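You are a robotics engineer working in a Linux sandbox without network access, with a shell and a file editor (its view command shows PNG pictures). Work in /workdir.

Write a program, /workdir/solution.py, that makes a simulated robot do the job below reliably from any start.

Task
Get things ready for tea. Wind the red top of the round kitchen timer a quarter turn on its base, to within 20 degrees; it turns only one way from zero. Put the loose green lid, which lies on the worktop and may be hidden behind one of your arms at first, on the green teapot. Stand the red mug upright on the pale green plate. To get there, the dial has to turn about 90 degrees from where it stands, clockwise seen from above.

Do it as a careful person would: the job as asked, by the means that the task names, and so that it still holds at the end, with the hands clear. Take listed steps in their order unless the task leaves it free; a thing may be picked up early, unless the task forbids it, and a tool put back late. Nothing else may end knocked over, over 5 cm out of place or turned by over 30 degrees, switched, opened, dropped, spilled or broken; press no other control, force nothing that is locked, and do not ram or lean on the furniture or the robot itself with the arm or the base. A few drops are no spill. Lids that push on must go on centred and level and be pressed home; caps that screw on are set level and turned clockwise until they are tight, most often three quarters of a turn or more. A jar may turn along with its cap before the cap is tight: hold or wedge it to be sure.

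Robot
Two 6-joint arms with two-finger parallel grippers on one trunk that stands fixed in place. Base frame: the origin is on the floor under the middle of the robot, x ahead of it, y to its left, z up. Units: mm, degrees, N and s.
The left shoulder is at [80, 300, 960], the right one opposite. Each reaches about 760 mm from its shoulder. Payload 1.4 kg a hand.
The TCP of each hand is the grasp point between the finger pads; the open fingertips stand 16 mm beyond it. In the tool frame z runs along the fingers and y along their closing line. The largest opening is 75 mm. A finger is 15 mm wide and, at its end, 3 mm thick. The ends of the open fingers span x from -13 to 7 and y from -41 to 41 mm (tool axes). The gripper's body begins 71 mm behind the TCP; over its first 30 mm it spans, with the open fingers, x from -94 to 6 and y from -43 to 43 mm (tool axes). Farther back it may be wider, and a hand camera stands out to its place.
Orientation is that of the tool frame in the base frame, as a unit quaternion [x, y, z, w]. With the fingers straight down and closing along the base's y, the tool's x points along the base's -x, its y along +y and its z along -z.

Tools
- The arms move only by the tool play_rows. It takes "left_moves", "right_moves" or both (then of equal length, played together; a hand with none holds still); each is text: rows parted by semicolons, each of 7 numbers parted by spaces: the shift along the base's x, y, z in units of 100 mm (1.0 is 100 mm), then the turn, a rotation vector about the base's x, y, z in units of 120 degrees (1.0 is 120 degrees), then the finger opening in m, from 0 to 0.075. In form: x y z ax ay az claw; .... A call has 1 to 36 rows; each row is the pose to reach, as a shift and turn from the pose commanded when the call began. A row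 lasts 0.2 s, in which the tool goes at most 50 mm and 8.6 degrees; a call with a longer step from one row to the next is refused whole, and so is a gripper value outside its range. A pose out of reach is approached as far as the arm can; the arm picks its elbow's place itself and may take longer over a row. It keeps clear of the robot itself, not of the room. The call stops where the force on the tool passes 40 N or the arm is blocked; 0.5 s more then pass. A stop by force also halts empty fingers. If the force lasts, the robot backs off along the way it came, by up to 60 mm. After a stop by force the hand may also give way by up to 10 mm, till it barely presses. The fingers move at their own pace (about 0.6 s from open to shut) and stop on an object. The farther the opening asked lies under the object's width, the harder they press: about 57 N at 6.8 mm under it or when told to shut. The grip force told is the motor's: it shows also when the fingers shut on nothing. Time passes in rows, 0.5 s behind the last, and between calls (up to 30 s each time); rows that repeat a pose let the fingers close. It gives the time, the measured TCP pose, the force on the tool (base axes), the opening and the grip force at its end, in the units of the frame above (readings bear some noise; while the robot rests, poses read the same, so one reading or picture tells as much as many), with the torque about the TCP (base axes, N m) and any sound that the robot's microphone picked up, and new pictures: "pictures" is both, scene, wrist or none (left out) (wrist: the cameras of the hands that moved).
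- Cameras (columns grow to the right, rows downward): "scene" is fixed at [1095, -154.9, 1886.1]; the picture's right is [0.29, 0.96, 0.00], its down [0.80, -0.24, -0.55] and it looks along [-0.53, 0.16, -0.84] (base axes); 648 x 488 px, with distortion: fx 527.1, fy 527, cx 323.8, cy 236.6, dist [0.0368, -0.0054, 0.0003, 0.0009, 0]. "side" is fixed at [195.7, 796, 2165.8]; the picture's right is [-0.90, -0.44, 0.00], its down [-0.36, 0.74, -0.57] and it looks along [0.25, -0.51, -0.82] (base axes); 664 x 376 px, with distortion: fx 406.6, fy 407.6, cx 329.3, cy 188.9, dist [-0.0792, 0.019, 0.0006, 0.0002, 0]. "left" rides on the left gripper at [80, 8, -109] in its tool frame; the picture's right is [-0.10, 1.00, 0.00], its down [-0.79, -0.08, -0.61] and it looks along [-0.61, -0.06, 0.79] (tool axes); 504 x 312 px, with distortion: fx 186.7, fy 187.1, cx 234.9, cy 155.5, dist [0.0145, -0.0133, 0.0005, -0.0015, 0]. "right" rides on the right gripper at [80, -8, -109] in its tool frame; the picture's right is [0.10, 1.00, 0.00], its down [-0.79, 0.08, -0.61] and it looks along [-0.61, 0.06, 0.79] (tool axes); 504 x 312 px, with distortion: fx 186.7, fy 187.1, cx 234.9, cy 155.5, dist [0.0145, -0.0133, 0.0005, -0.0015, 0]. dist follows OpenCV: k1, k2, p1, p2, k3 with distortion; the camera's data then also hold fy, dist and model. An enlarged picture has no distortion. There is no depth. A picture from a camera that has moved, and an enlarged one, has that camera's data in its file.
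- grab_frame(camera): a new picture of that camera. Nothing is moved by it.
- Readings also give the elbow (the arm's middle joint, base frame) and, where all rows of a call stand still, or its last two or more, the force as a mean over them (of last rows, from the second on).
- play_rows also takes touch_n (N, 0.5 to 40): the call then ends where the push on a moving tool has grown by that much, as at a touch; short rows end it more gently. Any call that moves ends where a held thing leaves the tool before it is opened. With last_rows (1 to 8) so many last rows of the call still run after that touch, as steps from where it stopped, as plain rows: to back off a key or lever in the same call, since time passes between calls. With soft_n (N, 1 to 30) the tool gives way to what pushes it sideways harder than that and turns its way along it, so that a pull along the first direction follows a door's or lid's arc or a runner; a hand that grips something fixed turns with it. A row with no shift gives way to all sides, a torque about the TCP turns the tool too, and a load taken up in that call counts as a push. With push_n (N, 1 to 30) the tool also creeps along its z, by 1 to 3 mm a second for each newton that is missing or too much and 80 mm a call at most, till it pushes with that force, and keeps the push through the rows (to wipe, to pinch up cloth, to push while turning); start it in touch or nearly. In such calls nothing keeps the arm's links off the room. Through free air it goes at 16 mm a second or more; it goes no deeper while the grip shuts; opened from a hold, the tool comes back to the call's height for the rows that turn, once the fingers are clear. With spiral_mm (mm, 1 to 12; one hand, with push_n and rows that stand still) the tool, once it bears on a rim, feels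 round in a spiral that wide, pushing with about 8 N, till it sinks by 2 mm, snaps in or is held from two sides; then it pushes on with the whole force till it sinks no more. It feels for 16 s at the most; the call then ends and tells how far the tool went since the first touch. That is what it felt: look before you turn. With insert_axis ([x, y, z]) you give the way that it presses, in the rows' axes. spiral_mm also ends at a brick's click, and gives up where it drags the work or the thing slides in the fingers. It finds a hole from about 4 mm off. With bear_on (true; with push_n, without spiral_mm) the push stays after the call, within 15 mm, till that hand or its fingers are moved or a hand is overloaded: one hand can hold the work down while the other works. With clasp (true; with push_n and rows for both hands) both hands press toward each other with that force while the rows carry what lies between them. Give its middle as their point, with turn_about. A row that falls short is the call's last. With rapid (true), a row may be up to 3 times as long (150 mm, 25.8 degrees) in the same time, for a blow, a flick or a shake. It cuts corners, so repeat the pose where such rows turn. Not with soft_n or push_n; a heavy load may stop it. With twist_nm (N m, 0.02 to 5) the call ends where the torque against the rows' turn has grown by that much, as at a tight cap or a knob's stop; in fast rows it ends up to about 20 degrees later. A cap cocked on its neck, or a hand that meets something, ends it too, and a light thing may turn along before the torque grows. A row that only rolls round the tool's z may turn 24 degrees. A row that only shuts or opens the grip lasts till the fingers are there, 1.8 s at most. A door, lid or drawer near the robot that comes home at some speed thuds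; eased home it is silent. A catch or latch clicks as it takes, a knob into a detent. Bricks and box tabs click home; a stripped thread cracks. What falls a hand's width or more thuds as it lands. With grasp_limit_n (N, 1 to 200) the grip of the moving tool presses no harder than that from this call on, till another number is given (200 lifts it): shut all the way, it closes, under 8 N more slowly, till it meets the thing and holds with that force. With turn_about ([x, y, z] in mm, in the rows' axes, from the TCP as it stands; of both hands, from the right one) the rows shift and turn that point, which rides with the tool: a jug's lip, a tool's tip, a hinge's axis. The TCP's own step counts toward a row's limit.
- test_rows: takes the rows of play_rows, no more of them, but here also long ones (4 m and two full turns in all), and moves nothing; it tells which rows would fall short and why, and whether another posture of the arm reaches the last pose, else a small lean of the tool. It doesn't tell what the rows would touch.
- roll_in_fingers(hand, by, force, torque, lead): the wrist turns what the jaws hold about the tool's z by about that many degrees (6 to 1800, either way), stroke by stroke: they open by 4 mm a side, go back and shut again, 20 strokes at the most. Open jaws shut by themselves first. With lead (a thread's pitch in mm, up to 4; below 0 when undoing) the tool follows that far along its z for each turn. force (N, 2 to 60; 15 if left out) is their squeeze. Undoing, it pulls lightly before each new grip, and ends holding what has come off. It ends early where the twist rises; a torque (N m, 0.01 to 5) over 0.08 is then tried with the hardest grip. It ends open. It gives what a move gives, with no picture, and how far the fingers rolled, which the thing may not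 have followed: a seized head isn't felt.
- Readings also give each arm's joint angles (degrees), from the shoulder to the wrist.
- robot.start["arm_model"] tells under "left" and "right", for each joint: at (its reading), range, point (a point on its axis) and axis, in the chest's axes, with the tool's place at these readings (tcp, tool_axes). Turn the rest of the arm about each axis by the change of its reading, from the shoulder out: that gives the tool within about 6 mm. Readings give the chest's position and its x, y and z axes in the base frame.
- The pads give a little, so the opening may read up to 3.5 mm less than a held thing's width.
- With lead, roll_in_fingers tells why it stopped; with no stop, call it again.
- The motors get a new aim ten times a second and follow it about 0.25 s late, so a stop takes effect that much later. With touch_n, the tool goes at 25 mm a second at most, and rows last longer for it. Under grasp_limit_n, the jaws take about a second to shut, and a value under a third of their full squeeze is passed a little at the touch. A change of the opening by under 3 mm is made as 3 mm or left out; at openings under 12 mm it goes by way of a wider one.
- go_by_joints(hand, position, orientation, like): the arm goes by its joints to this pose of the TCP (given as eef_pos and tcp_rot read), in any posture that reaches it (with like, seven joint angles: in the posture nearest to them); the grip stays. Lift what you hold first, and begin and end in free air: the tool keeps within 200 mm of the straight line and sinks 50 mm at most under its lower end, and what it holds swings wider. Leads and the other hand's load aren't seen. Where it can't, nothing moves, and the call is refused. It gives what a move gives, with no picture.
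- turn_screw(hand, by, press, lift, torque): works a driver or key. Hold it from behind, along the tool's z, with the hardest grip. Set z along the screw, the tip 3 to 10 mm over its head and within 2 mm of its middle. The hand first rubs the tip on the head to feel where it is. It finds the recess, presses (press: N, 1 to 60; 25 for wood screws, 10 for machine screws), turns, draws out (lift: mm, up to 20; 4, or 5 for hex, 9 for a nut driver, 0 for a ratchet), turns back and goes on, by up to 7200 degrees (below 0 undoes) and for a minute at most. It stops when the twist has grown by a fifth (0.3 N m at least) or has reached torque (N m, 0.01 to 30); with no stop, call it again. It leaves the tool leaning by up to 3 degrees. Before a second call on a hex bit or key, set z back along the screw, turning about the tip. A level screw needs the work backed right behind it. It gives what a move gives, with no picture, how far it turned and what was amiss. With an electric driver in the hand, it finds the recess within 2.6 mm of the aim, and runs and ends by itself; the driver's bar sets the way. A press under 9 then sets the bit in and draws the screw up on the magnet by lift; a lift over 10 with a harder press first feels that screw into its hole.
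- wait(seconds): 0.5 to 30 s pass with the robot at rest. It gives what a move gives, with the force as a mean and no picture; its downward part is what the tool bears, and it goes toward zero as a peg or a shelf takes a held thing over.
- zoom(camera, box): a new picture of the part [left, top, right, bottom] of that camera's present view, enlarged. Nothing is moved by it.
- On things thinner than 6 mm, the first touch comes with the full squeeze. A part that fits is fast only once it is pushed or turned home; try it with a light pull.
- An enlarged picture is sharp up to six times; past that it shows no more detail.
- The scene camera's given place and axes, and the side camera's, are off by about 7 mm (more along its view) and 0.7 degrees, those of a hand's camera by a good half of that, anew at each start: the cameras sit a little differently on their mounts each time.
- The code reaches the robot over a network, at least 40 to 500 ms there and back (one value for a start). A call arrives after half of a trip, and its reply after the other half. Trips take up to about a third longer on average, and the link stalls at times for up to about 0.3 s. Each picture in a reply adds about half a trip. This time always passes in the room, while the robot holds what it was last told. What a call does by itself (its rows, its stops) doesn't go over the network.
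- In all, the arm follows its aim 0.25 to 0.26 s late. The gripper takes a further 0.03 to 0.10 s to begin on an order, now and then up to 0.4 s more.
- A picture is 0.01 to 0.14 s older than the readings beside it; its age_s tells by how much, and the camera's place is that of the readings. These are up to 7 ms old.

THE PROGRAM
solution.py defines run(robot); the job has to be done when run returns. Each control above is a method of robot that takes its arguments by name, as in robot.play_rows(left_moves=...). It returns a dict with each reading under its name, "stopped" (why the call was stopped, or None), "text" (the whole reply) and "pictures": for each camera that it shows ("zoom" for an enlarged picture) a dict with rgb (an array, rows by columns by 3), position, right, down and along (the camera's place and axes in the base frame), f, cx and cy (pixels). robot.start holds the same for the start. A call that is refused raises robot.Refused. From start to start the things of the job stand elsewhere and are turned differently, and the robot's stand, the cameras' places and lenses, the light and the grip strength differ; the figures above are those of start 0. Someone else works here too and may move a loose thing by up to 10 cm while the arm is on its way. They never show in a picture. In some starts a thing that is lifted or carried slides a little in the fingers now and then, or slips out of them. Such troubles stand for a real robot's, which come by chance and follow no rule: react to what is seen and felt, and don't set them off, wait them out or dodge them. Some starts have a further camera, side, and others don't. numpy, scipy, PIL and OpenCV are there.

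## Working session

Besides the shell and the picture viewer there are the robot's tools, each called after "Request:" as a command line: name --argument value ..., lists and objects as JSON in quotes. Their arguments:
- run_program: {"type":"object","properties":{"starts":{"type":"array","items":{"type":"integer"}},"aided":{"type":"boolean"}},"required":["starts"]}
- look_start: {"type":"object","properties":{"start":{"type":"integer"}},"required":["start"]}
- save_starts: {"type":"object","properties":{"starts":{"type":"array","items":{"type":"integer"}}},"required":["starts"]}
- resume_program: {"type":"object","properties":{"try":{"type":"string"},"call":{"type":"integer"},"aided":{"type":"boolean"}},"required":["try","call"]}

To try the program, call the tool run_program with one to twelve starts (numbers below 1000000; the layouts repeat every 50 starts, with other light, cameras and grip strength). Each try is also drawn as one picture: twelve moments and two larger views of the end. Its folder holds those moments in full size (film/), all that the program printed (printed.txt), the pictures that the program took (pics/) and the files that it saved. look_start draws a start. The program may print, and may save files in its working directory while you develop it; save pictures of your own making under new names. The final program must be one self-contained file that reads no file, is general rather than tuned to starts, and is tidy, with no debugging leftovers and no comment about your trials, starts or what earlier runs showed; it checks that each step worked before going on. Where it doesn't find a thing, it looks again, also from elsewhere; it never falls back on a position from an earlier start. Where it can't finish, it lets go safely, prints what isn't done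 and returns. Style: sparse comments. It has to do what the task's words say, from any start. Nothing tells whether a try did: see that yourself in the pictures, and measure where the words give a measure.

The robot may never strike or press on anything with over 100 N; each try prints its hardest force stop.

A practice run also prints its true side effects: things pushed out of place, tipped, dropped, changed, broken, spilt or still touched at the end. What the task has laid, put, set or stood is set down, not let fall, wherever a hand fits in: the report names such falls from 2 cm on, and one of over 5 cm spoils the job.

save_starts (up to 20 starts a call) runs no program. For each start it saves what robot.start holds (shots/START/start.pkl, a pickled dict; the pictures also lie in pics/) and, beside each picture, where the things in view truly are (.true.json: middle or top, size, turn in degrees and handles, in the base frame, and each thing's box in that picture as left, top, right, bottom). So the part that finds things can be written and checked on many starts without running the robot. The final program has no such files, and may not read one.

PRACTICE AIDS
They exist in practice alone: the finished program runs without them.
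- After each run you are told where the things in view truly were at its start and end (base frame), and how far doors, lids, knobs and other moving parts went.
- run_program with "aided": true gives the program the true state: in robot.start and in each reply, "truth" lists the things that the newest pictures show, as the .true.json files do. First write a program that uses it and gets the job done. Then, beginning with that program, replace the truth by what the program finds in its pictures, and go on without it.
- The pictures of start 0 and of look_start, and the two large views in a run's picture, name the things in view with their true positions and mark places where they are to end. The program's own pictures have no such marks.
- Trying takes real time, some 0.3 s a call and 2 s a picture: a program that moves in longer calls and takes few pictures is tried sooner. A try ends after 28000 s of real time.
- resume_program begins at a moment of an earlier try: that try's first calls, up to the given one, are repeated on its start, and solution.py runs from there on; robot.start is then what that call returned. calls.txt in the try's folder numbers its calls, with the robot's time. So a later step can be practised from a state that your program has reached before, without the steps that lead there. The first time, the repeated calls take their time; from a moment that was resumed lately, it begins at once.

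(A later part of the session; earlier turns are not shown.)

```bash
cd /workdir && cat src/d_arm.py src/e_plan.py
```

```text
JOINTS = [0, 1, 3, 4, 5, 6]
STIFFNESS = np.radians([80.0, 80.0, 80.0, 10.0, 10.0, 10.0])  # N m per degree
FRICTION_LAG = np.array([0.15, 0.7, 0.5, 0.45, 0.27, 0.2])
# A fading to and fro of the joints that hardly moves the tool and leaves them in the middle of their friction.
WIGGLE = np.outer([3.0, -2.6, 2.2, -1.9, 1.6, -1.3, 1.05, -0.8, 0.55, 0.0], [0.15, 0.7, -1.2, 0.55, 0.25, 0.25])
AS_READ = np.zeros(9)
SIDEWAYS = [6, 7]
OPEN = 75.0


def paced(rows, durations):
    """The rows after the first, drawn out so that each step lasts at least its duration, in rows."""
    clock = np.r_[0, np.cumsum(np.maximum(durations, 1.0))]
    at = np.linspace(0, clock[-1], int(np.ceil(clock[-1] - 0.1)) + 1)[1:]
    return np.stack([np.interp(at, clock, column) for column in rows.T], 1)


def hand_rot(yaw, pitch):
    """Fingers toward yaw, raised by pitch from straight down, closing on a level line."""
    yaw, pitch = np.broadcast_arrays(np.asarray(yaw, float), np.asarray(pitch, float))
    return turn(yaw[..., None] * UP) @ turn(pitch[..., None] * [0, -1, 0]) @ np.diag([-1.0, 1.0, -1.0])


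def hand_points(opening, tips=True):
    """Points on the fingers, the body and the camera, in the tool frame."""
    tip = [(7, 3, 16), (-13, 3, 16), (7, 6, 4), (-24, 5, 4), (6, 9, -8), (-35, 6, -8)]
    finger = [(6, 13, -20), (6, 18, -32), (-58, 8, -32), (5, 27, -57), (-90, 10, -68)]
    body = [(x, y, z) for x in (8, -44, -94) for y in (15, 43) for z in (-72, -101)] + [(-8, 20, -140), (-44, 38, -140)]
    camera = [(x, 22, z) for x in (66, 96) for z in (-94, -128)] + [(30, 15, -105), (50, 15, -110)]
    points = np.vstack([np.add(tip * tips + finger, [0, opening / 2, 0]), body, camera])
    return np.vstack([points, points * [1, -1, 1]])


class Arm:
    """One arm, moved by its joint angles.

    Its true pose follows from the read angles with offsets, learnt from what its camera sees: one for each
    joint, which leave the TCP of the first pose in place, and a shift, most of it the scene camera's error.
    Its aims lead the wanted angles by the friction's lag and the load's give.
    """

    def __init__(self, robot, side):
        self.robot, self.side = robot, side
        model, chest = robot.start["arm_model"][side], np.array(robot.start["chest position"])
        axes = np.array(robot.start["chest axes"]).T
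        self.at, self.limits = np.array(model["at"])[JOINTS], np.array(model["range"])[JOINTS]
        self.points = np.array(model["point"])[JOINTS] @ axes.T + chest
        self.axes = unit(np.array(model["axis"])[JOINTS] @ axes.T)
        self.tcp = axes @ model["tcp"] + chest
        self.tool = Rotation.from_matrix(axes @ np.array(model["tool_axes"]).T).as_matrix()
        self.offsets, self.doubt = AS_READ, np.diag(np.square([0.7, 0.7, 1.3, 3.3, 1.5, 2.5, 18, 18, 4]))
        self.opening, self.load, self.adrift = OPEN, 0.0, False
        self.read(robot.start)
        self.aim, self.last_look, self.last_place, self.camera = self.q, self.q, None, HandCamera(self)
        self.parked = self.solve([300.0, self.points[0][1], 1115.0], hand_rot(0, 55))[0][0]

    def read(self, reply):
        self.reading = (np.array(reply[self.side + "_eef_pos"], float),
                        Rotation.from_quat(reply[self.side + "_tcp_rot"]).as_matrix())
        self.width, self.clock = reply[self.side + "_gripper_width"], reply["clock"]
        self.q = self.solve(*self.reading, np.array(reply[self.side + "_joint angles"])[JOINTS], AS_READ)[0][0]

    def forward(self, q, offsets=None):
        """Tool positions, orientations and Jacobians (joint by motion) for rows of joint angles."""
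        offsets = self.offsets if offsets is None else offsets
        q = np.vstack([self.at, q]) + offsets[:6]
        rot, shift, points, axes = np.tile(UPRIGHT, (len(q), 1, 1)), np.zeros(3), [], []
        for j in range(6):
            points.append(rot @ self.points[j] + shift)
            axes.append(rot @ self.axes[j])
            rot = rot @ turn(np.outer(q[:, j] - self.at[j], self.axes[j]))
            shift = points[-1] - rot @ self.points[j]
        pos, points, axes = rot @ self.tcp + shift, np.stack(points, 1), np.stack(axes, 1)
        jac = np.concatenate([np.cross(axes, pos[:, None] - points), axes], 2)
        return pos[1:] - pos[0] + self.tcp + offsets[6:], rot[1:] @ self.tool, jac[1:]

    def pose(self):
        pos, rot, _ = self.forward(self.q)
        return pos[0], rot[0]

    def solve(self, pos, rot, seed=None, offsets=None):
        """Joint angles for rows of poses, and how far each stays from the joints' limits."""
        pos, rot = np.reshape(pos, (-1, 3)), np.reshape(rot, (-1, 3, 3))
        q = np.zeros((max(len(pos), len(rot)), 6)) + ([0.0, 30.0, 90.0, 20.0, 90.0, 0.0] if seed is None else seed)
        if seed is None:
            q[:, 0] = bearing(self.tcp - self.points[0]) + self.at[0] - bearing(pos - self.points[0])
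        weights = np.array([1, 1, 1, 200, 200, 200.0])
        for _ in range(20):
            p, r, jac = self.forward(q, offsets)
            error = np.hstack([pos - p, np.radians(turn_of(rot @ r.swapaxes(1, 2)))]) * weights
            if np.abs(error).max() < 0.02:
                break
            jac = jac * weights
            damped = jac @ jac.swapaxes(1, 2) + 25 * np.eye(6)
            step = np.degrees(np.linalg.solve(damped, jac @ error[..., None]))[..., 0]
            q = q + step * np.minimum(1.0, 25.0 / (np.abs(step).max(1, keepdims=True) + 1e-9))
        return q, np.where(np.abs(error).max(1) < 0.5, self.margin(q), -90.0)

    def margin(self, q):
        return np.minimum(q - self.limits[:, 0], self.limits[:, 1] - q).min(-1)

    def truly(self, q):
        """The angles that the joints take where these are read, and their margins."""
        return self.solve(*self.forward(q, np.r_[self.offsets[:6], 0, 0, self.offsets[8]])[:2], q, AS_READ)

    def reach(self, pos, rot):
        """Joint angles for poses, and the degrees they leave to the limits and a stretched elbow."""
        q, margin = self.solve(pos, rot)
        true_q, true_margin = self.truly(q)
        return q, np.min([margin, true_margin, 0.3 * (q[:, 2] - 12.0), 0.3 * (true_q[:, 2] - 12.0)], 0)

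    def learn(self, seen, up, place, lean):
        """Set the offsets so that a point seen comes to its place, and the seen up is up to within lean degrees.

        Returns how far sideways the point lies off its place, where that is more than the arm can be wrong by.
        """
        moved = min(np.abs(self.q - self.last_look).max(), 40.0)
        self.doubt += np.diag(np.square([0.03 + 0.003 * moved] * 6 + [1.5 + 0.08 * moved] * 2 + [1.0 + 0.03 * moved]))
        self.doubt[SIDEWAYS, SIDEWAYS] += self.astray(place) ** 2 - self.astray() ** 2
        self.last_look, self.last_place = self.q, place
        (pos, _), _, (jac, first) = self.forward([self.q, self.at])
        shifts = np.radians(jac[:, :3] - first[:, :3] + np.cross(jac[:, 3:], seen - pos))
        effect = np.block([[shifts.T, np.eye(3)], [np.cross(jac[:, 3:], up).T[:2], np.zeros((2, 3))]])
        miss = np.r_[place - seen, -np.degrees(up[:2])]
        spread = effect @ self.doubt @ effect.T + np.diag(np.square([0.5, 0.5, 0.5, lean, lean]))
        if flat(miss) > 5 + 2.5 * np.sqrt(spread[:2, :2].trace() / 2):
            return (seen - place) * [1, 1, 0]
        gain = self.doubt @ effect.T @ np.linalg.inv(spread)
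        self.offsets = self.offsets + gain @ miss
        self.doubt -= gain @ effect @ self.doubt
        return None

    def forget(self):
        """Let the next thing seen set the sideways offsets anew."""
        self.doubt[SIDEWAYS, SIDEWAYS] = 60.0 ** 2

    def unsure(self):
        """By how many degrees the hand may be pitched otherwise than known."""
        return np.sqrt(self.doubt[1:4, 1:4].sum())

    def astray(self, place=None):
        """By how many mm the hand may be off sideways near a place, as the scene camera's error varies."""
        far = 0.0 if place is None or self.last_place is None else flat(place - self.last_place)
        return np.sqrt(self.doubt[SIDEWAYS, SIDEWAYS].mean() + (0.03 * far) ** 2)

    def give(self, q, down, twist=0.0):
        """How far the joints' aims must lead for the tool to press down (N) and twist (N m)."""
        jac = self.forward(q)[2]
        return (-np.reshape(down, (-1, 1)) * jac[..., 2] / 1000 + np.reshape(twist, (-1, 1)) * jac[..., 5]) / STIFFNESS

    def line(self, pos, rot, step=25.0, part=1.0):
        """Joint rows for a straight move, or the first part of it, that sets out and arrives gently."""
        p, r = self.pose()
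        swing = turn_of(rot @ r.T)
        share = part * ease(part * max(np.linalg.norm(pos - p) / step, np.linalg.norm(swing) / 6.0))
        q, margin = self.solve(p + share * (pos - p), turn(share * swing) @ r, self.q)
        if margin.min() < 0:
            raise Outdated("a pose is out of reach")
        return q

    def sweep(self, start, end, step=42.0):
        """Joint rows for a move by the joints."""
        p, r, _ = self.forward(start + np.linspace(0, 1, 9)[:, None] * (end - start))
        shift = np.linalg.norm(np.diff(p, axis=0), axis=1).max()
        swing = np.linalg.norm(turn_of(r[1:] @ r[:-1].swapaxes(1, 2)), axis=1).max()
        return start + ease(8 * max(shift, 6.0 * swing) / step) * (end - start)

    def go(self, pos, rot, step=25.0, part=1.0):
        self.play(self.line(pos, rot, step, part))

    def settle(self, pos, rot, step=25.0):
        """Come to rest right at a pose in free air. A sag that is left is taken as load."""
        for _ in range(3):
            self.play(self.line(pos, rot, step), wiggle=True)
            miss = pos - self.pose()[0]
            if np.linalg.norm(miss) < 2.2:
                return
            if miss[2] < -10 and not self.load:
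                raise Trouble(f"the {self.side} hand has come down on something")
            lift = np.radians(self.give(self.q, -1.0)[0]) @ self.forward(self.q)[2][0, :, 2]
            self.load += 0.7 * miss[2] / lift if self.load else 0.0

    def set_down(self, pos, rot):
        """Lower the load to a pose, then hand its weight over by a straight push that doesn't drag it."""
        path = self.line(pos, rot, step=6.0)
        press = np.r_[np.zeros(len(path)), np.linspace(0, self.load + 2.0, 6)[1:]]
        path = np.vstack([path, np.tile(path[-1], (5, 1))])
        self.play(path, self.give(path, press))

    def rise(self, height, step=15.0):
        """Straight up, and toward the shoulder only as far as the reach demands."""
        pos, rot = self.pose()
        goals = pos + height * UP - np.outer(np.arange(0, 60, 4), heading(bearing(pos - self.points[0])))
        self.go(goals[np.argmax(self.reach(goals, rot)[1] > 0)], rot, step)

    def wait(self):
        self.read(self.robot.wait(seconds=0.5))

    def grip(self, opening, **options):
        self.opening = opening
        self.send(self.aim, **options)

    def play(self, path, lead=0.0, wiggle=False):
        """Follow rows of joint angles. A nearly straight elbow is moved slowly, or the hand strays from its reading."""
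        path = np.vstack([self.q, path])
        stretch = 1 / np.sin(np.radians(np.maximum([path[:, 2], self.truly(path)[0][:, 2]], 15.0) / 2))
        durations = np.abs(np.diff(stretch)).max(0) / 0.09
        lead, path = paced(np.vstack([np.zeros(6), lead + 0 * path[1:]]), durations), paced(path, durations)
        aims = path + FRICTION_LAG * np.clip(np.diff(np.vstack([self.q, path]), axis=0) / 0.1, -1, 1) + lead
        aims = np.vstack([aims, path[-1] + WIGGLE]) if wiggle else aims
        self.send(aims + self.give(aims, -self.load))

    def send(self, aims, **options):
        aims = np.clip(np.vstack([self.aim, aims]), self.limits[:, 0] + 0.5, self.limits[:, 1] - 0.5)
        p, r, _ = self.forward(aims, AS_READ)
        parts = np.ceil(np.maximum(np.linalg.norm(np.diff(p, axis=0), axis=1) / 48.0,
                                   np.linalg.norm(turn_of(r[1:] @ r[:-1].swapaxes(1, 2)), axis=1) / 8.2) + 1e-9)
        aims = np.vstack([np.linspace(a, b, int(n) + 1)[1:] for a, b, n in zip(aims, aims[1:], parts)])
        for first in range(0, len(aims), 36):
            p, r, _ = self.forward(np.vstack([self.aim, aims[first:first + 36]]), AS_READ)
            rows = np.c_[(p[1:] - p[0]) / 100, turn_of(r[1:] @ r[0].T) / 120, np.full(len(p) - 1, self.opening / 1000)]
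            text = ";".join(" ".join(f"{v:.6f}" for v in row) for row in rows)
            reply = self.robot.play_rows(**{self.side + "_moves": text}, **options)
            self.read(reply)
            self.aim = aims[first:first + 36][-1]
            if reply["stopped"] or any("out of reach" in key for key in reply):
                self.aim, self.adrift = self.q, True
                raise Trouble(f"the {self.side} arm stopped: {reply['stopped'] or 'out of reach'}")

    def take_up(self, q):
        """Go to these joint angles by the robot's own means, after which the aim is known exactly."""
        (pos,), (rot,), _ = self.forward(q, AS_READ)
        self.read(self.robot.go_by_joints(hand=self.side, position=pos.tolist(), like=np.insert(q, 2, 0.0).tolist(),
                                          orientation=Rotation.from_matrix(rot).as_quat().tolist()))
        self.aim, self.adrift = q, False


# Upright cylinders that enclose each thing: offset toward its handle, radius and top.
BULK = {
    "timer": [(0, 32, 62)],
    "lid": [(0, 43, 20), (0, 11, 40)],
    "pot": [(0, 70, 98), (0, 57, 112), (0, 45, 119), (80, 11, 104), (97, 12, 104), (114, 13, 92),
            (-80, 20, 66), (-100, 17, 92), (-119, 14, 121)],
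    "mug": [(0, 39, 95), (50, 9, 88), (68, 9, 82)],
    "plate": [(0, 100, 20)],
}
Cargo = namedtuple("Cargo", "base seat play lean opening squeeze widths slide weight "
                            "sides pitches best_pitch above lifted bulk")
CARGO = {
    "lid": Cargo(base="pot", seat=109.0, play=5.0, lean=2.8, opening=44.0, squeeze=30, widths=(8, 23), slide=12,
                 weight=0.8, sides=(0,), pitches=np.r_[12:36:4, 36:67:2].astype(float), best_pitch=44, above=32.0,
                 lifted=LIFTED_LID, bulk=ring(43, 0, 12)),
    "mug": Cargo(base="plate", seat=9.0, play=20.0, lean=6.0, opening=44.0, squeeze=45, widths=(1.5, 14), slide=33,
                 weight=3.0, sides=(1, -1), pitches=np.arange(15.0, 61, 3), best_pitch=28, above=42.0,
                 lifted=SHAPES["mug"], bulk=np.vstack([ring(39, 0, 12), ring(70, 20, 16)])),
}
LONGEST_STROKE = 55.0
OVER_SEAT = 25.0


class Thing:
    """Where a thing is, and for every fifth degree of bearing what speaks for its handle pointing there."""

    def __init__(self, pos):
        self.pos, self.handle = pos, np.zeros(72)

    @property
    def yaw(self):
        return 5.0 * np.argmax(self.handle + 0.5 * (np.roll(self.handle, 1) + np.roll(self.handle, -1)))

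    @property
    def on_worktop(self):
        return self.pos[2] == WORKTOP


def obstacles(things, without=None):
    rows = [(0.0, 0.0, 0.0, 0.0)]
    for name, thing in things.items():
        for offset, radius, top in BULK[name] if name != without else ():
            rows.append((*(thing.pos + offset * heading(thing.yaw))[:2], radius, thing.pos[2] + top))
    return np.array(rows)


def placed(pos, rot, points):
    return points @ np.reshape(rot, (-1, 3, 3)).swapaxes(1, 2) + np.reshape(pos, (-1, 1, 3))


def clearance(pos, rot, points, cylinders):
    """The least gap from points that ride with the tool to the cylinders and the worktop, for rows of poses."""
    at = placed(pos, rot, points)
    aside = np.linalg.norm(at[:, :, None, :2] - cylinders[:, :2], axis=-1) - cylinders[:, 2]
    above = at[:, :, None, 2] - cylinders[:, 3]
    gap = np.where((aside > 0) & (above > 0), np.hypot(aside, above), np.maximum(aside, above)).min((1, 2))
    return np.minimum(gap, at[..., 2].min(1) - WORKTOP)


def shortfall(value, wanted, least, barred=np.inf):
    """A cost that begins where value falls under wanted, and bars less than least."""
    return (np.maximum(wanted - value, 0.0) / (wanted - least)) ** 2 + np.where(value < least, barred, 0.0)


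def grid(*axes):
    return [axis.ravel() for axis in np.meshgrid(*axes, indexing="ij")]


def yaws_at(arm, place, spread):
    return bearing(place - arm.points[0]) + np.arange(spread, -spread - 1, -5.0)


def askew(arm, place, yaw):
    return wrap(yaw - bearing(place - arm.points[0]))


def grip_offset(name, yaw, pitch, side=0):
    """From a thing's foot to the TCP that holds the dial, the lid's knob, or the mug's rim on the given side."""
    if name == "timer":  # the fingertips must stay clear of the base
        return 42.5 * UP + 3.0 * heading(yaw) - hand_rot(yaw, pitch) @ [7.0, 0.0, 15.0]
    if name == "lid":
        return 36.2 * UP - hand_rot(yaw, pitch) @ [-0.5, 0.0, 5.0]
    sin, cos = np.sin(np.radians(pitch))[..., None], np.cos(np.radians(pitch))[..., None]
    depth = np.minimum((22.0 * cos - 7.0) / sin, 13.0)
    ahead = ((depth * sin + 7.0) / cos - 13.5) / 2
    return 35.3 * heading(yaw + 90.0 * side) + (95.0 - depth) * UP + ahead * heading(yaw)


def pose_cost(arm, pos, rot, above, points, cylinders):
    """What speaks against poses and those above them. Only as a last resort may the hand brush another thing."""
    margin = np.minimum(arm.reach(pos, rot)[1], arm.reach(pos + above * UP, rot)[1] + 1)
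    lowest = placed(pos, rot, points)[..., 2].min(1)
    gap = np.where(lowest < WORKTOP + 4, -np.inf, clearance(pos, rot, points, cylinders))
    return 1.5 * shortfall(margin, 8, 1.0) + 6.5 * shortfall(gap, 24, -5) + 15 * shortfall(gap, 5, -5)


def plan_stroke(arms, things, wanted):
    """Arm, pitch, first yaw and size of the best clockwise stroke on the dial."""
    place, best, pitches = things["timer"].pos, (np.inf, None), np.arange(10.0, 65, 3)
    for arm in arms:
        yaws = yaws_at(arm, place, 90)
        pitch, yaw = grid(pitches, yaws)
        pos, rot = place + grip_offset("timer", yaw, pitch), hand_rot(yaw, pitch)
        q = arm.reach(pos, rot)[0]
        cost = pose_cost(arm, pos, rot, 36.0, hand_points(OPEN), obstacles(things, "timer"))
        cost += shortfall(arm.margin(q + arm.give(q, np.full(len(q), 10.0))), 6, 2)
        cost += ((pitch - 46) / 20) ** 2 + (askew(arm, place, yaw) / 120) ** 2
        for strokes in range(int(np.ceil(wanted / LONGEST_STROKE)), int(wanted / 10) + 2):
            span = int(np.ceil(wanted / strokes / 5)) + 1
            windows = sliding_window_view(cost.reshape(len(pitches), -1), span, axis=1)
            total = windows.max(2) + 0.3 * windows.mean(2) + 0.5 * strokes
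            i, j = np.unravel_index(total.argmin(), total.shape)
            if total[i, j] < best[0]:
                best = (total[i, j], (arm, pitches[i], yaws[j], wanted / strokes))
    if best[1] is None:
        raise Trouble("no hand can get at the timer")
    return best[1]


def plan_peek(arms, things, side):
    """Arm and joint angles of a pose that shows the timer's base from about this bearing, or None."""
    off, swing, far, dip = grid(np.arange(-50.0, 51, 10), np.arange(-32.0, 33, 16), [150.0, 200, 250], [20.0, 30, 40])
    place = things["timer"].pos + 27 * UP
    rays = far[:, None] * (heading(side + off) + np.outer(np.tan(np.radians(dip)), UP))
    free = np.min([clearance(place + share * rays, UPRIGHT, np.zeros((1, 3)), obstacles(things, "timer"))
                   for share in np.linspace(0.1, 0.9, 9)], 0)
    rot, best = hand_rot(side + off + 180 + swing, 75 - dip), (np.inf, None)
    for arm in arms:
        pos = place + rays - rot @ arm.camera.lens()[0]
        q, margin = arm.reach(pos, rot)
        room = clearance(pos, rot, hand_points(arm.opening), obstacles(things))
        cost = shortfall(room, 55, 35) + shortfall(free, 15, 3) + shortfall(margin, 14, 2 + 2 * arm.unsure())
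        cost += (off / 30) ** 2 + (swing / 40) ** 2 + (far / 300) ** 2
        if cost.min() < best[0]:
            best = (cost.min(), (arm, q[cost.argmin()]))
    return best[1]


def seat_of(name, things):
    return things[CARGO[name].base].pos + CARGO[name].seat * UP


def put_pose(seat, yaw, tip, grasp):
    """The tool's pose that brings a thing held at grasp (its foot and its up in the tool frame) onto its seat.

    The thing is level, or has its far side raised by tip where the arm reaches no farther.
    """
    foot, up = grasp
    across = unit(np.cross(up, [0.0, 0.0, 1.0]))
    level = np.array([np.cross(across, up), across, up])
    rot = turn(np.multiply.outer(yaw, UP)) @ turn(np.multiply.outer(tip, [0, -1, 0])) @ level
    return seat + 0.7 * np.multiply.outer(tip, UP) - rot @ foot, rot


def put_costs(arm, things, name, grasp, seat):
    """Yaws for setting a held thing on a seat, and what each costs."""
    yaw, tip = grid(yaws_at(arm, seat, 60), np.arange(0.0, 10, 3))
    cost = pose_cost(arm, *put_pose(seat, yaw, tip, grasp), OVER_SEAT, hand_points(CARGO[name].opening, False),
                     obstacles(things, name))
    return yaw, cost + (askew(arm, seat, yaw) / 70) ** 2 + tip / 4


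def plan_take(arms, things, name):
    """Arm, pitch, yaw and side of the best grasp from which the thing can be set on its seat."""
    thing, cargo, best = things[name], CARGO[name], (np.inf, None)
    for arm, side in itertools.product(arms, cargo.sides):
        pitch, yaw = grid(cargo.pitches, yaws_at(arm, thing.pos, 75))
        offset, rot = grip_offset(name, yaw, pitch, side), hand_rot(yaw, pitch)
        cost = pose_cost(arm, thing.pos + offset, rot, cargo.above, hand_points(cargo.opening), obstacles(things, name))
        cost += (askew(arm, thing.pos, yaw) / 70) ** 2 + ((pitch - cargo.best_pitch) / 14) ** 2
        if name == "mug":
            cost += 2 * shortfall(np.abs(wrap(yaw + 90 * side - thing.yaw)), 100, 50)
        cheapest = [np.where(pitch == p, cost, np.inf).argmin() for p in cargo.pitches]
        for k in sorted(cheapest, key=cost.__getitem__):
            if cost[k] < best[0]:
                grasp = -offset[k] @ rot[k], rot[k][2]
                total = cost[k] + put_costs(arm, things, name, grasp, seat_of(name, things))[1].min()
                if total < best[0]:
                    best = (total, (arm, pitch[k], yaw[k], side))
    if best[1] is None:
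        raise Trouble(f"no hand can take the {name} to its place")
    return best[1]


def plan_put(arm, things, name, grasp, seat):
    yaw, cost = put_costs(arm, things, name, grasp, seat)
    if np.isinf(cost.min()):
        raise Trouble(f"the {name} can't be set on its place as it is held")
    return yaw[cost.argmin()]


def plan_slide(arm, things, foot, radius):
    """The least sideways shift that brings a thing just gripped out from under what overhangs it."""
    (pos, rot), cylinders = arm.pose(), obstacles(things)
    shifts = np.vstack([ring(r, 0, 16) for r in (0, 12, 24, 36, 48, 60)])
    tall = cylinders[cylinders[:, 3] > foot[2] + 30]
    gaps = [np.min(flat((foot + share * shifts)[:, None] - tall[:, :3]) - tall[:, 2] - radius, 1, initial=10.0)
            for share in (0.0, 0.3, 1.0)]
    room = clearance(pos + shifts, rot, hand_points(arm.width, False), cylinders)
    cost = 0.2 * flat(shifts) - gaps[2] + 5 * np.maximum(gaps[0] - gaps[1], 0)
    cost += 2 * np.maximum(min(room[0], 12) - room, 0)
    return shifts[np.where(arm.reach(pos + shifts + 6 * UP, rot)[1] > 0, cost, np.inf).argmin()]


def plan_vantage(arm, things, name, pos, rot):
    """Joint angles of a roomy pose that shows a thing, with a free line from there to the given pose."""
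    yaw, points, cylinders = bearing(rot[:, 2]), hand_points(arm.opening), obstacles(things)
    up, back, dip, swing = grid(np.arange(0.0, 181, 12), np.arange(0.0, 181, 20), [0, 8, 16, 24],
                                [0, askew(arm, pos, yaw) / 2])
    turns = turn_of(turn(np.outer(-swing, UP)) @ turn(np.outer(dip, heading(yaw + 90))))
    ways = [(pos + share * (np.outer(up, UP) - back[:, None] * heading(yaw - swing)), turn(share * turns) @ rot)
            for share in (1.0, 0.75, 0.5, 0.3, 0.15, 0.0)]
    gaps = [clearance(p, r, points, cylinders) for p, r in ways]
    q, margin = arm.reach(*ways[0])
    eye, axes = arm.camera.lens()
    rays = (things[name].pos + SHAPES[name].points[::6] - ways[0][0][:, None]) @ ways[0][1] - eye
    at_tips = eye + rays * (14.0 - eye[2]) / np.maximum(rays[..., 2:], 1.0)
    masked = (at_tips[..., 0] < 15) & (np.abs(at_tips[..., 1]) > arm.opening / 2 - 8)
    hidden = np.maximum(ramp(np.abs(rays @ axes[1]) / np.maximum(rays @ axes[2], 1.0), 0.62, 0.9), masked).mean(1)
    astray = arm.astray(things[name].pos)
    cost = (1 + arm.unsure()) * shortfall(margin, 7 + 3.3 * arm.unsure(), 0.5) + 4 * hidden
    cost += 3 * shortfall(gaps[0], 32 + 2.5 * astray, 10 + 1.5 * astray, 8)
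    cost += 2 * shortfall(np.min(gaps, 0) - np.minimum(gaps[-1], 20.0), 0, -6, 8)
    cost += (up / 150) ** 2 + (back / 150) ** 2 + (dip / 30) ** 2 + (swing / 40) ** 2
    if np.isinf(cost.min()):
        raise Trouble(f"there is no room to look at the {name}")
    return q[cost.argmin()]


def plan_route(arm, goal, points, cylinders, room, step):
    """Joint rows to the goal by the lowest way that keeps so much room."""
    def raised(q, level):
        lifts = np.arange(np.clip(q[1] + 35, 1, 35))  # leaning farther back, the wrist would near the shoulder's axis
        steps = np.minimum(q + np.outer(lifts, [0, -1, 0, 1, 0, 0]), np.maximum(q, arm.limits[:, 1] - 4))
        high = placed(*arm.forward(steps)[:2], points)[..., 2].min(1) >= level
        return steps[high.argmax() if high.any() else -1]

    for level in np.arange(WORKTOP + 20, WORKTOP + 230, 10):
        way = [arm.q, raised(arm.q, level), raised(goal, level), goal]
        if clearance(*arm.forward(np.linspace(way[1], way[2], 25))[:2], points, cylinders).min() >= room:
            break
    return np.vstack([arm.sweep(a, b, step) for a, b in zip(way, way[1:]) if np.abs(a - b).max() > 0.01] + [goal])
```

```bash
cd /workdir && cat src/f_job.py
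```

```text
RUN_DOWN = 0.103  # degrees a second
WIND_TO, WOUND_ENOUGH, STILL_WOUND = 103.0, 94.0, 79.0
SEARCHED = (380.0, -640.0), (800.0, 680.0)


class Dial:
    """How far the timer is wound, by the numbers on its top and the red mark on its base."""

    def __init__(self):
        self.zero = np.zeros(360)  # for each bearing, what speaks for the top's zero pointing there
        self.wound, self.clock = 0, None
        self.stroke = 0.0  # made since the last reading
        self.unchecked = 0  # turned since the mark was last seen, so the base may have gone along

    def now(self, clock):
        return max(self.wound - RUN_DOWN * (clock - self.clock), 0.0) if self.clock else 0.0

    def mark(self):
        return self.zero.argmax() + self.wound

    def read(self, sights, clock):
        """Take in views with their fits. The mark counts only in a view whose numbers lie where they should."""
        def widened(evidence):
            return gaussian_filter1d(maximum_filter1d(evidence, 5, mode="wrap"), 1.5, mode="wrap")

        matches = [np.maximum(read_dial(*sight), 0.0) for sight in sights]
        if not sights or self.wound and not self.stroke and np.max(matches) < 0.6:
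            return
        numbers = sum(widened(match ** 2) for match in matches)
        marks = np.array([read_mark(*sight) for sight in sights])
        if not self.wound + self.stroke:
            self.zero += numbers + widened(0.5 * (marks.max(0) > 0.25))
        else:
            turns = range(int(self.now(clock) - self.wound) - 5, int(self.stroke) + 8)
            turned = max(turns, key=lambda t: (np.roll(self.zero, -t) + numbers).max())
            self.zero = np.roll(self.zero, -turned) + numbers
            self.wound, self.unchecked = self.wound + turned, self.unchecked + int(self.stroke)
            sound = [widened(match)[self.zero.argmax()] > 0.55 for match in matches]
            slips = np.arange(-8, self.unchecked + 10)
            shown = marks[sound].max(0, initial=0.0)[(self.mark() - slips) % 360]
            if shown.max() > 0.25:
                self.wound, self.unchecked = max(self.wound - slips[shown.argmax()], 0), 0
        self.stroke, self.clock = 0.0, clock


class Job:
    def __init__(self, robot):
        self.robot, self.scene, self.dial = robot, Camera(robot, "scene"), Dial()
        self.arms = [Arm(robot, side) for side in ("left", "right")]
        self.things, self.held, self.working, self.ticking = {}, None, None, False

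    def clock(self):
        return max(arm.clock for arm in self.arms)

    # Finding and measuring

    def confirm(self, camera, name, place):
        """The thing, if an enlarged picture shows it standing near this place."""
        shape = SHAPES[name]
        view = camera.close_up(shape.points + place, 60 if len(shape.handle) else 30)
        fit = locate(view, shape, place, UPRIGHT, (15, 0, 15), 0.01 if camera is self.scene else 4)
        if fit.support < shape.enough or fit.score < 0.3 or abs(fit.pos[2] - WORKTOP) > 60:
            return None
        ray = fit.pos + shape.middle - view.eye
        thing = Thing(np.r_[(fit.pos + ray * (WORKTOP - fit.pos[2]) / ray[2])[:2], WORKTOP])
        if len(shape.handle):
            thing.handle += read_handle(view, shape, fit)
        return thing

    def unmoved(self, name):
        thing = self.things[name]
        again = thing.on_worktop and self.confirm(self.scene, name, thing.pos)
        return again and flat(again.pos - thing.pos) < 10

    def survey(self, camera):
        """Look for the things that are missing, and follow those that have moved. Tells whether any has."""
        view, moved = camera.whole(), False
        for name, shape in SHAPES.items():
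            old = self.things.get(name)
            if self.held and self.held.name == name or old and (camera is not self.scene or not old.on_worktop):
                continue
            corners = (old.pos[:2] - 125, old.pos[:2] + 125) if old else SEARCHED
            for place, score in likely_places(view, shape, *corners):
                if old and (flat(place - old.pos) < 12 + shape.radius / 20 or score < 0.35):
                    break
                thing = self.confirm(camera, name, place)
                if thing and old and flat(thing.pos - old.pos) < 10:
                    break
                if thing:
                    self.things[name], moved = thing, moved or bool(old)
                    break
        return moved

    def watch(self):
        if self.survey(self.scene):
            raise Outdated("things keep moving")

    def find(self, *names):
        """Make sure that these things are known: if need be the hands' cameras search the worktop."""
        for arm, yaw in itertools.product(self.arms[::1 if "mug" in names else -1], (0.0, 40.0, -40.0)):
            if all(name in self.things for name in names):
                return
            if self.held:
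                break
            self.look_out(arm, yaw)
            self.survey(self.scene)
            self.survey(arm.camera)
        for name in names:
            if name not in self.things:
                raise Trouble(f"the {name} can't be found")

    def sight(self, arm, shape, pos, rot=UPRIGHT, window=(36, 27, 36), tilt=4.0, seated=False):
        """An enlarged view of a thing from the hand, and its fit there or None."""
        view = arm.camera.close_up(shape.framed @ rot.T + pos, min(max(window), 26) if window[0] < 60 else 200)
        if self.held and shape is not CARGO[self.held.name].lifted:
            view.hide(placed(*self.held.pose(), CARGO[self.held.name].lifted.points)[0], 3.0)
        fit = locate(view, shape, pos, rot, window, tilt)
        if seated:
            fit = max(fit, locate_cocked(view, shape, pos), key=Fit.worth)
        faint = seated and shape.colour == "green"  # against the teapot
        return view, fit if fit.support >= shape.enough - 0.22 * faint and fit.score > 0.25 else None

    def look(self, arm, name):
        """Measure a thing from the hand, and bring the arm's pose into line with it."""
        thing, shape = self.things[name], SHAPES[name]
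        last, yaw = thing.pos, thing.yaw
        for _ in range(6):
            view, fit = self.sight(arm, shape, last, seated=not thing.on_worktop)
            if fit is None:
                view, fit = self.sight(arm, shape, last, window=(120, 20, 120))
            if fit is None:
                del self.things[name]
                raise Trouble(f"the {name} isn't where it was")
            if np.linalg.norm(fit.pos - last) < 6 + shape.radius / 20:
                break
            last = fit.pos
            arm.wait()
        if thing.on_worktop and tilt_of(fit.rot) > 8 and fit.support < 0.7:
            raise Trouble(f"the {name} is partly hidden or stands aslant")
        if name == "mug":
            thing.handle += read_handle(view, shape, fit)
        if name == "pot":
            below = fit.pos + fit.rot @ POT_MOUTH.middle - POT_MOUTH.middle
            mouth = fit_outline(view, POT_MOUTH, below, UPRIGHT, [8, 8, 8, 1.5, 1.5])
            shape, fit = (POT_MOUTH, mouth) if mouth.support > POT_MOUTH.enough else (shape, fit)
        seen, lean = (fit.pos + fit.rot @ shape.middle, fit.rot[:, 2]), 1 if thing.on_worktop else 8
        off = arm.learn(*seen, thing.pos + shape.middle, lean)
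        if off is not None and self.unmoved(name):
            arm.forget()
            off = arm.learn(*seen, thing.pos + shape.middle, lean)
        if off is not None:
            thing.pos = thing.pos + off
        if off is not None or abs(wrap(thing.yaw - yaw)) > 25:
            raise Outdated(f"the {name} keeps moving")
        return view, fit

    def planned(self, name, plan, *args):
        """A plan for getting at a thing. If there is none, the hands first measure how far off it truly is."""
        try:
            return plan(self.arms, self.things, *args)
        except Trouble:
            for arm in self.arms:
                way = self.things[name].pos - arm.points[0]
                if flat(way) < 750:
                    self.look_out(arm, bearing(way))
                    arm.forget()
                    self.look(arm, name)
        return plan(self.arms, self.things, *args)

    def check_hold(self):
        """Measure how the thing sits in the fingers."""
        held, cargo = self.held, CARGO[self.held.name]
        if not held.gripped():
            raise Trouble(f"the {held.name} has left the fingers")
        fit = self.sight(held.arm, cargo.lifted, *held.pose(), window=(12, cargo.slide, 12), tilt=8.0)[1]
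        if fit and (fit.support > 0.66 or np.linalg.norm(fit.pos - held.pose()[0]) < 6):
            held.set(fit.pos, fit.rot)

    # Moving

    def bulk(self, arm):
        """Points on the hand and on what it holds."""
        points, held = hand_points(arm.opening), self.held
        return np.vstack([points, CARGO[held.name].bulk @ held.rot.T + held.pos]) if held else points

    def travel(self, arm, goal):
        room, step = (24.0, 26.0) if self.held else (32.0 + 1.5 * arm.astray(arm.forward(goal)[0][0]), 42.0)
        arm.play(plan_route(arm, goal, self.bulk(arm), obstacles(self.things), room, step))

    def look_out(self, arm, yaw):
        self.use(arm)
        self.travel(arm, arm.reach(arm.points[0] * [1, 1, 0] + 370 * heading(yaw) + 1110 * UP, hand_rot(yaw, 28))[0][0])

    def use(self, arm):
        """Only one arm at a time is over the worktop."""
        if self.working not in (None, arm):
            self.travel(self.working, self.working.parked)
            self.working = None
            self.watch()
        self.working = arm

    def home_in(self, arm, name, pos, rot, above):
        """Bring the open fingers down around a thing, by way of a roomy pose. Returns the views of it on the way."""
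        def margin():
            return arm.reach([pos, hover], rot)[1].min()

        hover = pos + above * UP
        planned, thing = margin(), self.things[name]
        self.use(arm)
        self.travel(arm, plan_vantage(arm, self.things, name, hover, rot))
        self.watch()
        sights = [self.look(arm, name)]
        if margin() < np.clip(planned - 3, 0.3, 5):
            raise Outdated(f"the {name} is hard to reach")
        for part in (0.6, 1.0) if np.linalg.norm(arm.pose()[0] - hover) > 100 else (1.0,):
            arm.go(hover, rot, part=part)
            sights.append(self.look(arm, name))
        if flat(arm.pose()[0] - pos) > 3:
            arm.settle(hover, rot)
            sights.append(self.look(arm, name))
        arm.settle(pos, rot, step=10.0)
        fit = self.sight(arm, SHAPES[name], thing.pos, window=(9, 9, 12), seated=not thing.on_worktop)[1]
        if not fit or flat(fit.pos - thing.pos) > 5:
            self.look(arm, name)
            arm.settle(pos, rot)
        return sights

    def withdraw(self):
        """Take the working hand up from where it is, and let go unless it still carries something."""
        arm = self.working
        if not self.held and not arm.opening:
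            arm.grip(OPEN if arm.width > 30 else 44.0)
        pos, rot = arm.pose()
        if clearance(pos, rot, self.bulk(arm), obstacles(self.things))[0] < 20:
            arm.rise(40.0)
        if arm.adrift:
            arm.take_up(arm.q)

    # The steps

    def wind_timer(self):
        for _ in range(20):
            self.find("timer")
            if self.dial.now(self.clock()) >= WOUND_ENOUGH:
                self.find_mark()
                self.ticking = self.dial.wound >= WOUND_ENOUGH - 5
                if self.ticking:
                    return
            wound = self.dial.now(self.clock())
            arm, pitch, yaw, size = self.planned("timer", plan_stroke, WIND_TO - wound)
            pos = self.things["timer"].pos + grip_offset("timer", yaw, pitch)
            if arm.opening != OPEN:
                arm.grip(OPEN)
            sights = self.home_in(arm, "timer", pos, hand_rot(yaw, pitch), 32.0)
            self.dial.read(sights + self.dial_from_afar(), self.clock())
            size = min(size, WIND_TO - self.dial.wound)
            if size > 3:
                self.stroke(arm, yaw, pitch, size)
            arm.rise(34.0)
            self.dial.read([self.look(arm, "timer")] + self.dial_from_afar(), self.clock())
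        raise Trouble("the dial doesn't follow the fingers")

    def find_mark(self):
        """If the mark on the base has been out of sight, look for it from afar and from other sides."""
        if self.dial.unchecked:
            self.use(None)
            self.dial.read(self.dial_from_afar(), self.clock())
        for slip in (10, 70):
            peek = self.dial.unchecked and plan_peek(self.arms, self.things, self.dial.mark() - slip)
            if peek:
                self.use(peek[0])
                self.travel(*peek)
                self.watch()
                self.dial.read([self.look(peek[0], "timer")], self.clock())

    def keep_wound(self):
        if self.ticking and self.dial.now(self.clock()) < STILL_WOUND:
            self.ticking = False
            self.attempt(self.wind_timer)

    def dial_from_afar(self):
        shape, place = SHAPES["timer"], self.things["timer"].pos
        view = self.scene.close_up(shape.framed + place, 24)
        fit = locate(view, shape, place, UPRIGHT, (15, 0, 15), 0.01)
        return [(view, fit)] if fit.support > 0.5 else []

    def stroke(self, arm, yaw, pitch, size):
        """Turn the dial clockwise, bearing down on it so that the base stays."""
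        arm.grip(0.0, grasp_limit_n=20)
        if not 54 < arm.width < 66:
            raise Trouble("the fingers missed the dial")
        share = np.r_[np.zeros(6), ease(size / 2.5)[:, 0], np.ones(5)]
        press = np.r_[np.linspace(0, 1, 7)[1:], np.ones(len(share) - 10), np.linspace(1, 0, 5)[1:]]
        (pos, rot), offset, turns = arm.pose(), grip_offset("timer", yaw, pitch), turn(np.outer(share, -size * UP))
        path, margin = arm.solve(pos - offset + turns @ offset, turns @ rot, arm.q)
        if margin.min() < 0:
            raise Trouble("the stroke is out of reach")
        self.dial.stroke = size
        arm.play(path, arm.give(path, 10.0 * press, -0.05 * press))
        arm.grip(OPEN)

    def take(self, name):
        cargo, thing = CARGO[name], self.things[name]
        arm, pitch, yaw, side = self.planned(name, plan_take, name)
        if arm.opening != cargo.opening:
            arm.grip(cargo.opening)
        self.home_in(arm, name, thing.pos + grip_offset(name, yaw, pitch, side), hand_rot(yaw, pitch), cargo.above)
        arm.grip(0.0, grasp_limit_n=cargo.squeeze)
        self.held, arm.load = Held(name, arm, self.things.pop(name).pos), cargo.weight
        if not self.held.gripped():
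            raise Trouble(f"the fingers missed the {name}")
        grip, width = self.held.pos, arm.width
        shift, (pos, rot) = plan_slide(arm, self.things, thing.pos, SHAPES[name].radius), arm.pose()
        if shift.any():
            arm.go(pos + shift + 6 * UP, rot, step=8.0)
        arm.rise(30.0, step=10.0)
        self.check_hold()
        if thing.on_worktop and (np.linalg.norm(self.held.pos - grip) > 11 or arm.width < width - 2.5):
            self.put(self.held.below())
            raise Trouble(f"the {name} slides in the fingers")

    def put(self, seat, base=None):
        """Set what is held on a seat, which may be that of another thing, let go and rise."""
        held, arm, cargo = self.held, self.held.arm, CARGO[self.held.name]
        yaw, tips = plan_put(arm, self.things, held.name, held.grasp(), seat), np.arange(12.0)

        def over(height):
            pos, rot = put_pose(seat + height * UP, yaw, tips, held.grasp())
            k = (np.maximum(4.5 - arm.reach(pos, rot)[1], 0) + 0.1 * tips).argmin()
            return pos[k], rot[k]

        self.travel(arm, arm.reach(*over(OVER_SEAT + 3))[0][0])
        self.watch()
        for k in range(6 if base else 0):
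            self.check_hold()
            self.look(arm, base)
            if k and flat(held.pose()[0] - seat) < cargo.play / 4:
                break
            arm.settle(*over(OVER_SEAT - 3), step=15.0)
        arm.set_down(*over(-1.0))
        if not held.gripped() or not -7 < held.pose()[0][2] - seat[2] < 4:
            self.check_hold()
            if not -7 < held.pose()[0][2] - seat[2] < 4 + 0.7 * tilt_of(held.pose()[1]):
                raise Trouble(f"the {held.name} doesn't come down on its place")
        arm.load = 0.0
        arm.go(*arm.pose())
        arm.grip(cargo.opening)
        self.things[held.name], self.held = Thing(seat), None
        arm.rise(cargo.above)

    def sits(self, name):
        """Whether a thing just let go stands level on its seat."""
        cargo, seat = CARGO[name], self.things[name].pos
        fit = self.sight(self.working, SHAPES[name], seat, window=(24, 15, 24), seated=True)[1]
        if not fit or tilt_of(fit.rot) > cargo.lean:
            return False
        return flat(fit.pos - seat) < cargo.play + 2 and abs(fit.pos[2] - seat[2]) < 5

    def move_onto(self, name):
        base = CARGO[name].base
        if not self.held:
            self.keep_wound()
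            self.find(name, base)
            self.take(name)
        self.find(base)
        self.put(seat_of(name, self.things), base)
        if not self.sits(name):
            self.travel(self.working, plan_vantage(self.working, self.things, name, *self.working.pose()))
            if not self.sits(name):
                raise Trouble(f"the {name} doesn't sit right on the {base}")

    def let_go(self):
        """Set down what is still held: where it came from, or else right below."""
        if self.held:
            for place in self.held.origin, self.held.below():
                self.attempt(lambda: self.held and self.put(place))
        if self.held:
            self.held, self.working.load = None, 0.0
            self.attempt(self.withdraw)

    def prepare(self):
        """Lift both hands clear of the worktop and out of the scene camera's way."""
        for arm in self.arms:
            pos, rot = arm.pose()
            arm.go(np.array([pos[0] - 30, pos[1], max(pos[2] + 10, WORKTOP + 100)]), turn(-15 * rot[:, 1]) @ rot)
            arm.take_up(arm.parked)
            arm.camera.calibrate()
        self.survey(self.scene)

    def attempt(self, step, *args):
        """Try a step till it is done. Returns None, or what is wrong."""
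        wrong, failures = None, 0.0
        while failures < 4:
            try:
                if wrong:
                    self.recover(wrong)
                return step(*args)
            except Exception as trouble:  # also a refused call or a failed fit must not leave a thing in the hand
                wrong, failures = trouble, failures + (0.4 if isinstance(trouble, Outdated) else 1)
        return wrong

    def recover(self, trouble):
        """Get clear and look again. A lid that has slipped may lie on the teapot."""
        lost = self.held and not self.held.gripped()
        if lost:
            self.held, self.working.load = None, 0.0
        if self.working:
            self.withdraw()
        if isinstance(trouble, Outdated) and not lost:
            return
        if self.working and not self.held:
            self.travel(self.working, self.working.parked)
        self.survey(self.scene)
        if not self.held and "lid" not in self.things and "pot" in self.things:
            if covered(self.scene.whole(), self.things["pot"].pos):
                self.things["lid"] = Thing(seat_of("lid", self.things))


class Held:
    """A thing in a hand's fingers, with its pose in the tool frame."""

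    def __init__(self, name, arm, origin):
        self.name, self.arm, self.origin = name, arm, origin
        self.set(origin, UPRIGHT)

    def set(self, pos, rot):
        tool_pos, tool_rot = self.arm.pose()
        self.pos, self.rot = (pos - tool_pos) @ tool_rot, tool_rot.T @ rot

    def pose(self):
        tool_pos, tool_rot = self.arm.pose()
        return tool_pos + tool_rot @ self.pos, tool_rot @ self.rot

    def below(self):
        return np.r_[self.pose()[0][:2], WORKTOP]

    def grasp(self):
        return self.pos, self.rot[:, 2]

    def gripped(self):
        low, high = CARGO[self.name].widths
        return low < self.arm.width < high


def run(robot):
    job = Job(robot)
    job.attempt(job.prepare)
    steps = {"the timer is not wound": [job.wind_timer], "the lid is not on the teapot": [job.move_onto, "lid"],
             "the mug is not on the plate": [job.move_onto, "mug"]}
    wrong = {}
    for words in 2 * list(steps):  # a step that has failed may work once the others have made room
        if wrong.get(words, True):
            wrong[words] = job.attempt(*steps[words])
            job.let_go()
    job.keep_wound()
    job.attempt(job.use, None)
    for words, why in wrong.items():
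        if why:
            print(f"Not done: {words}: {why}")
```

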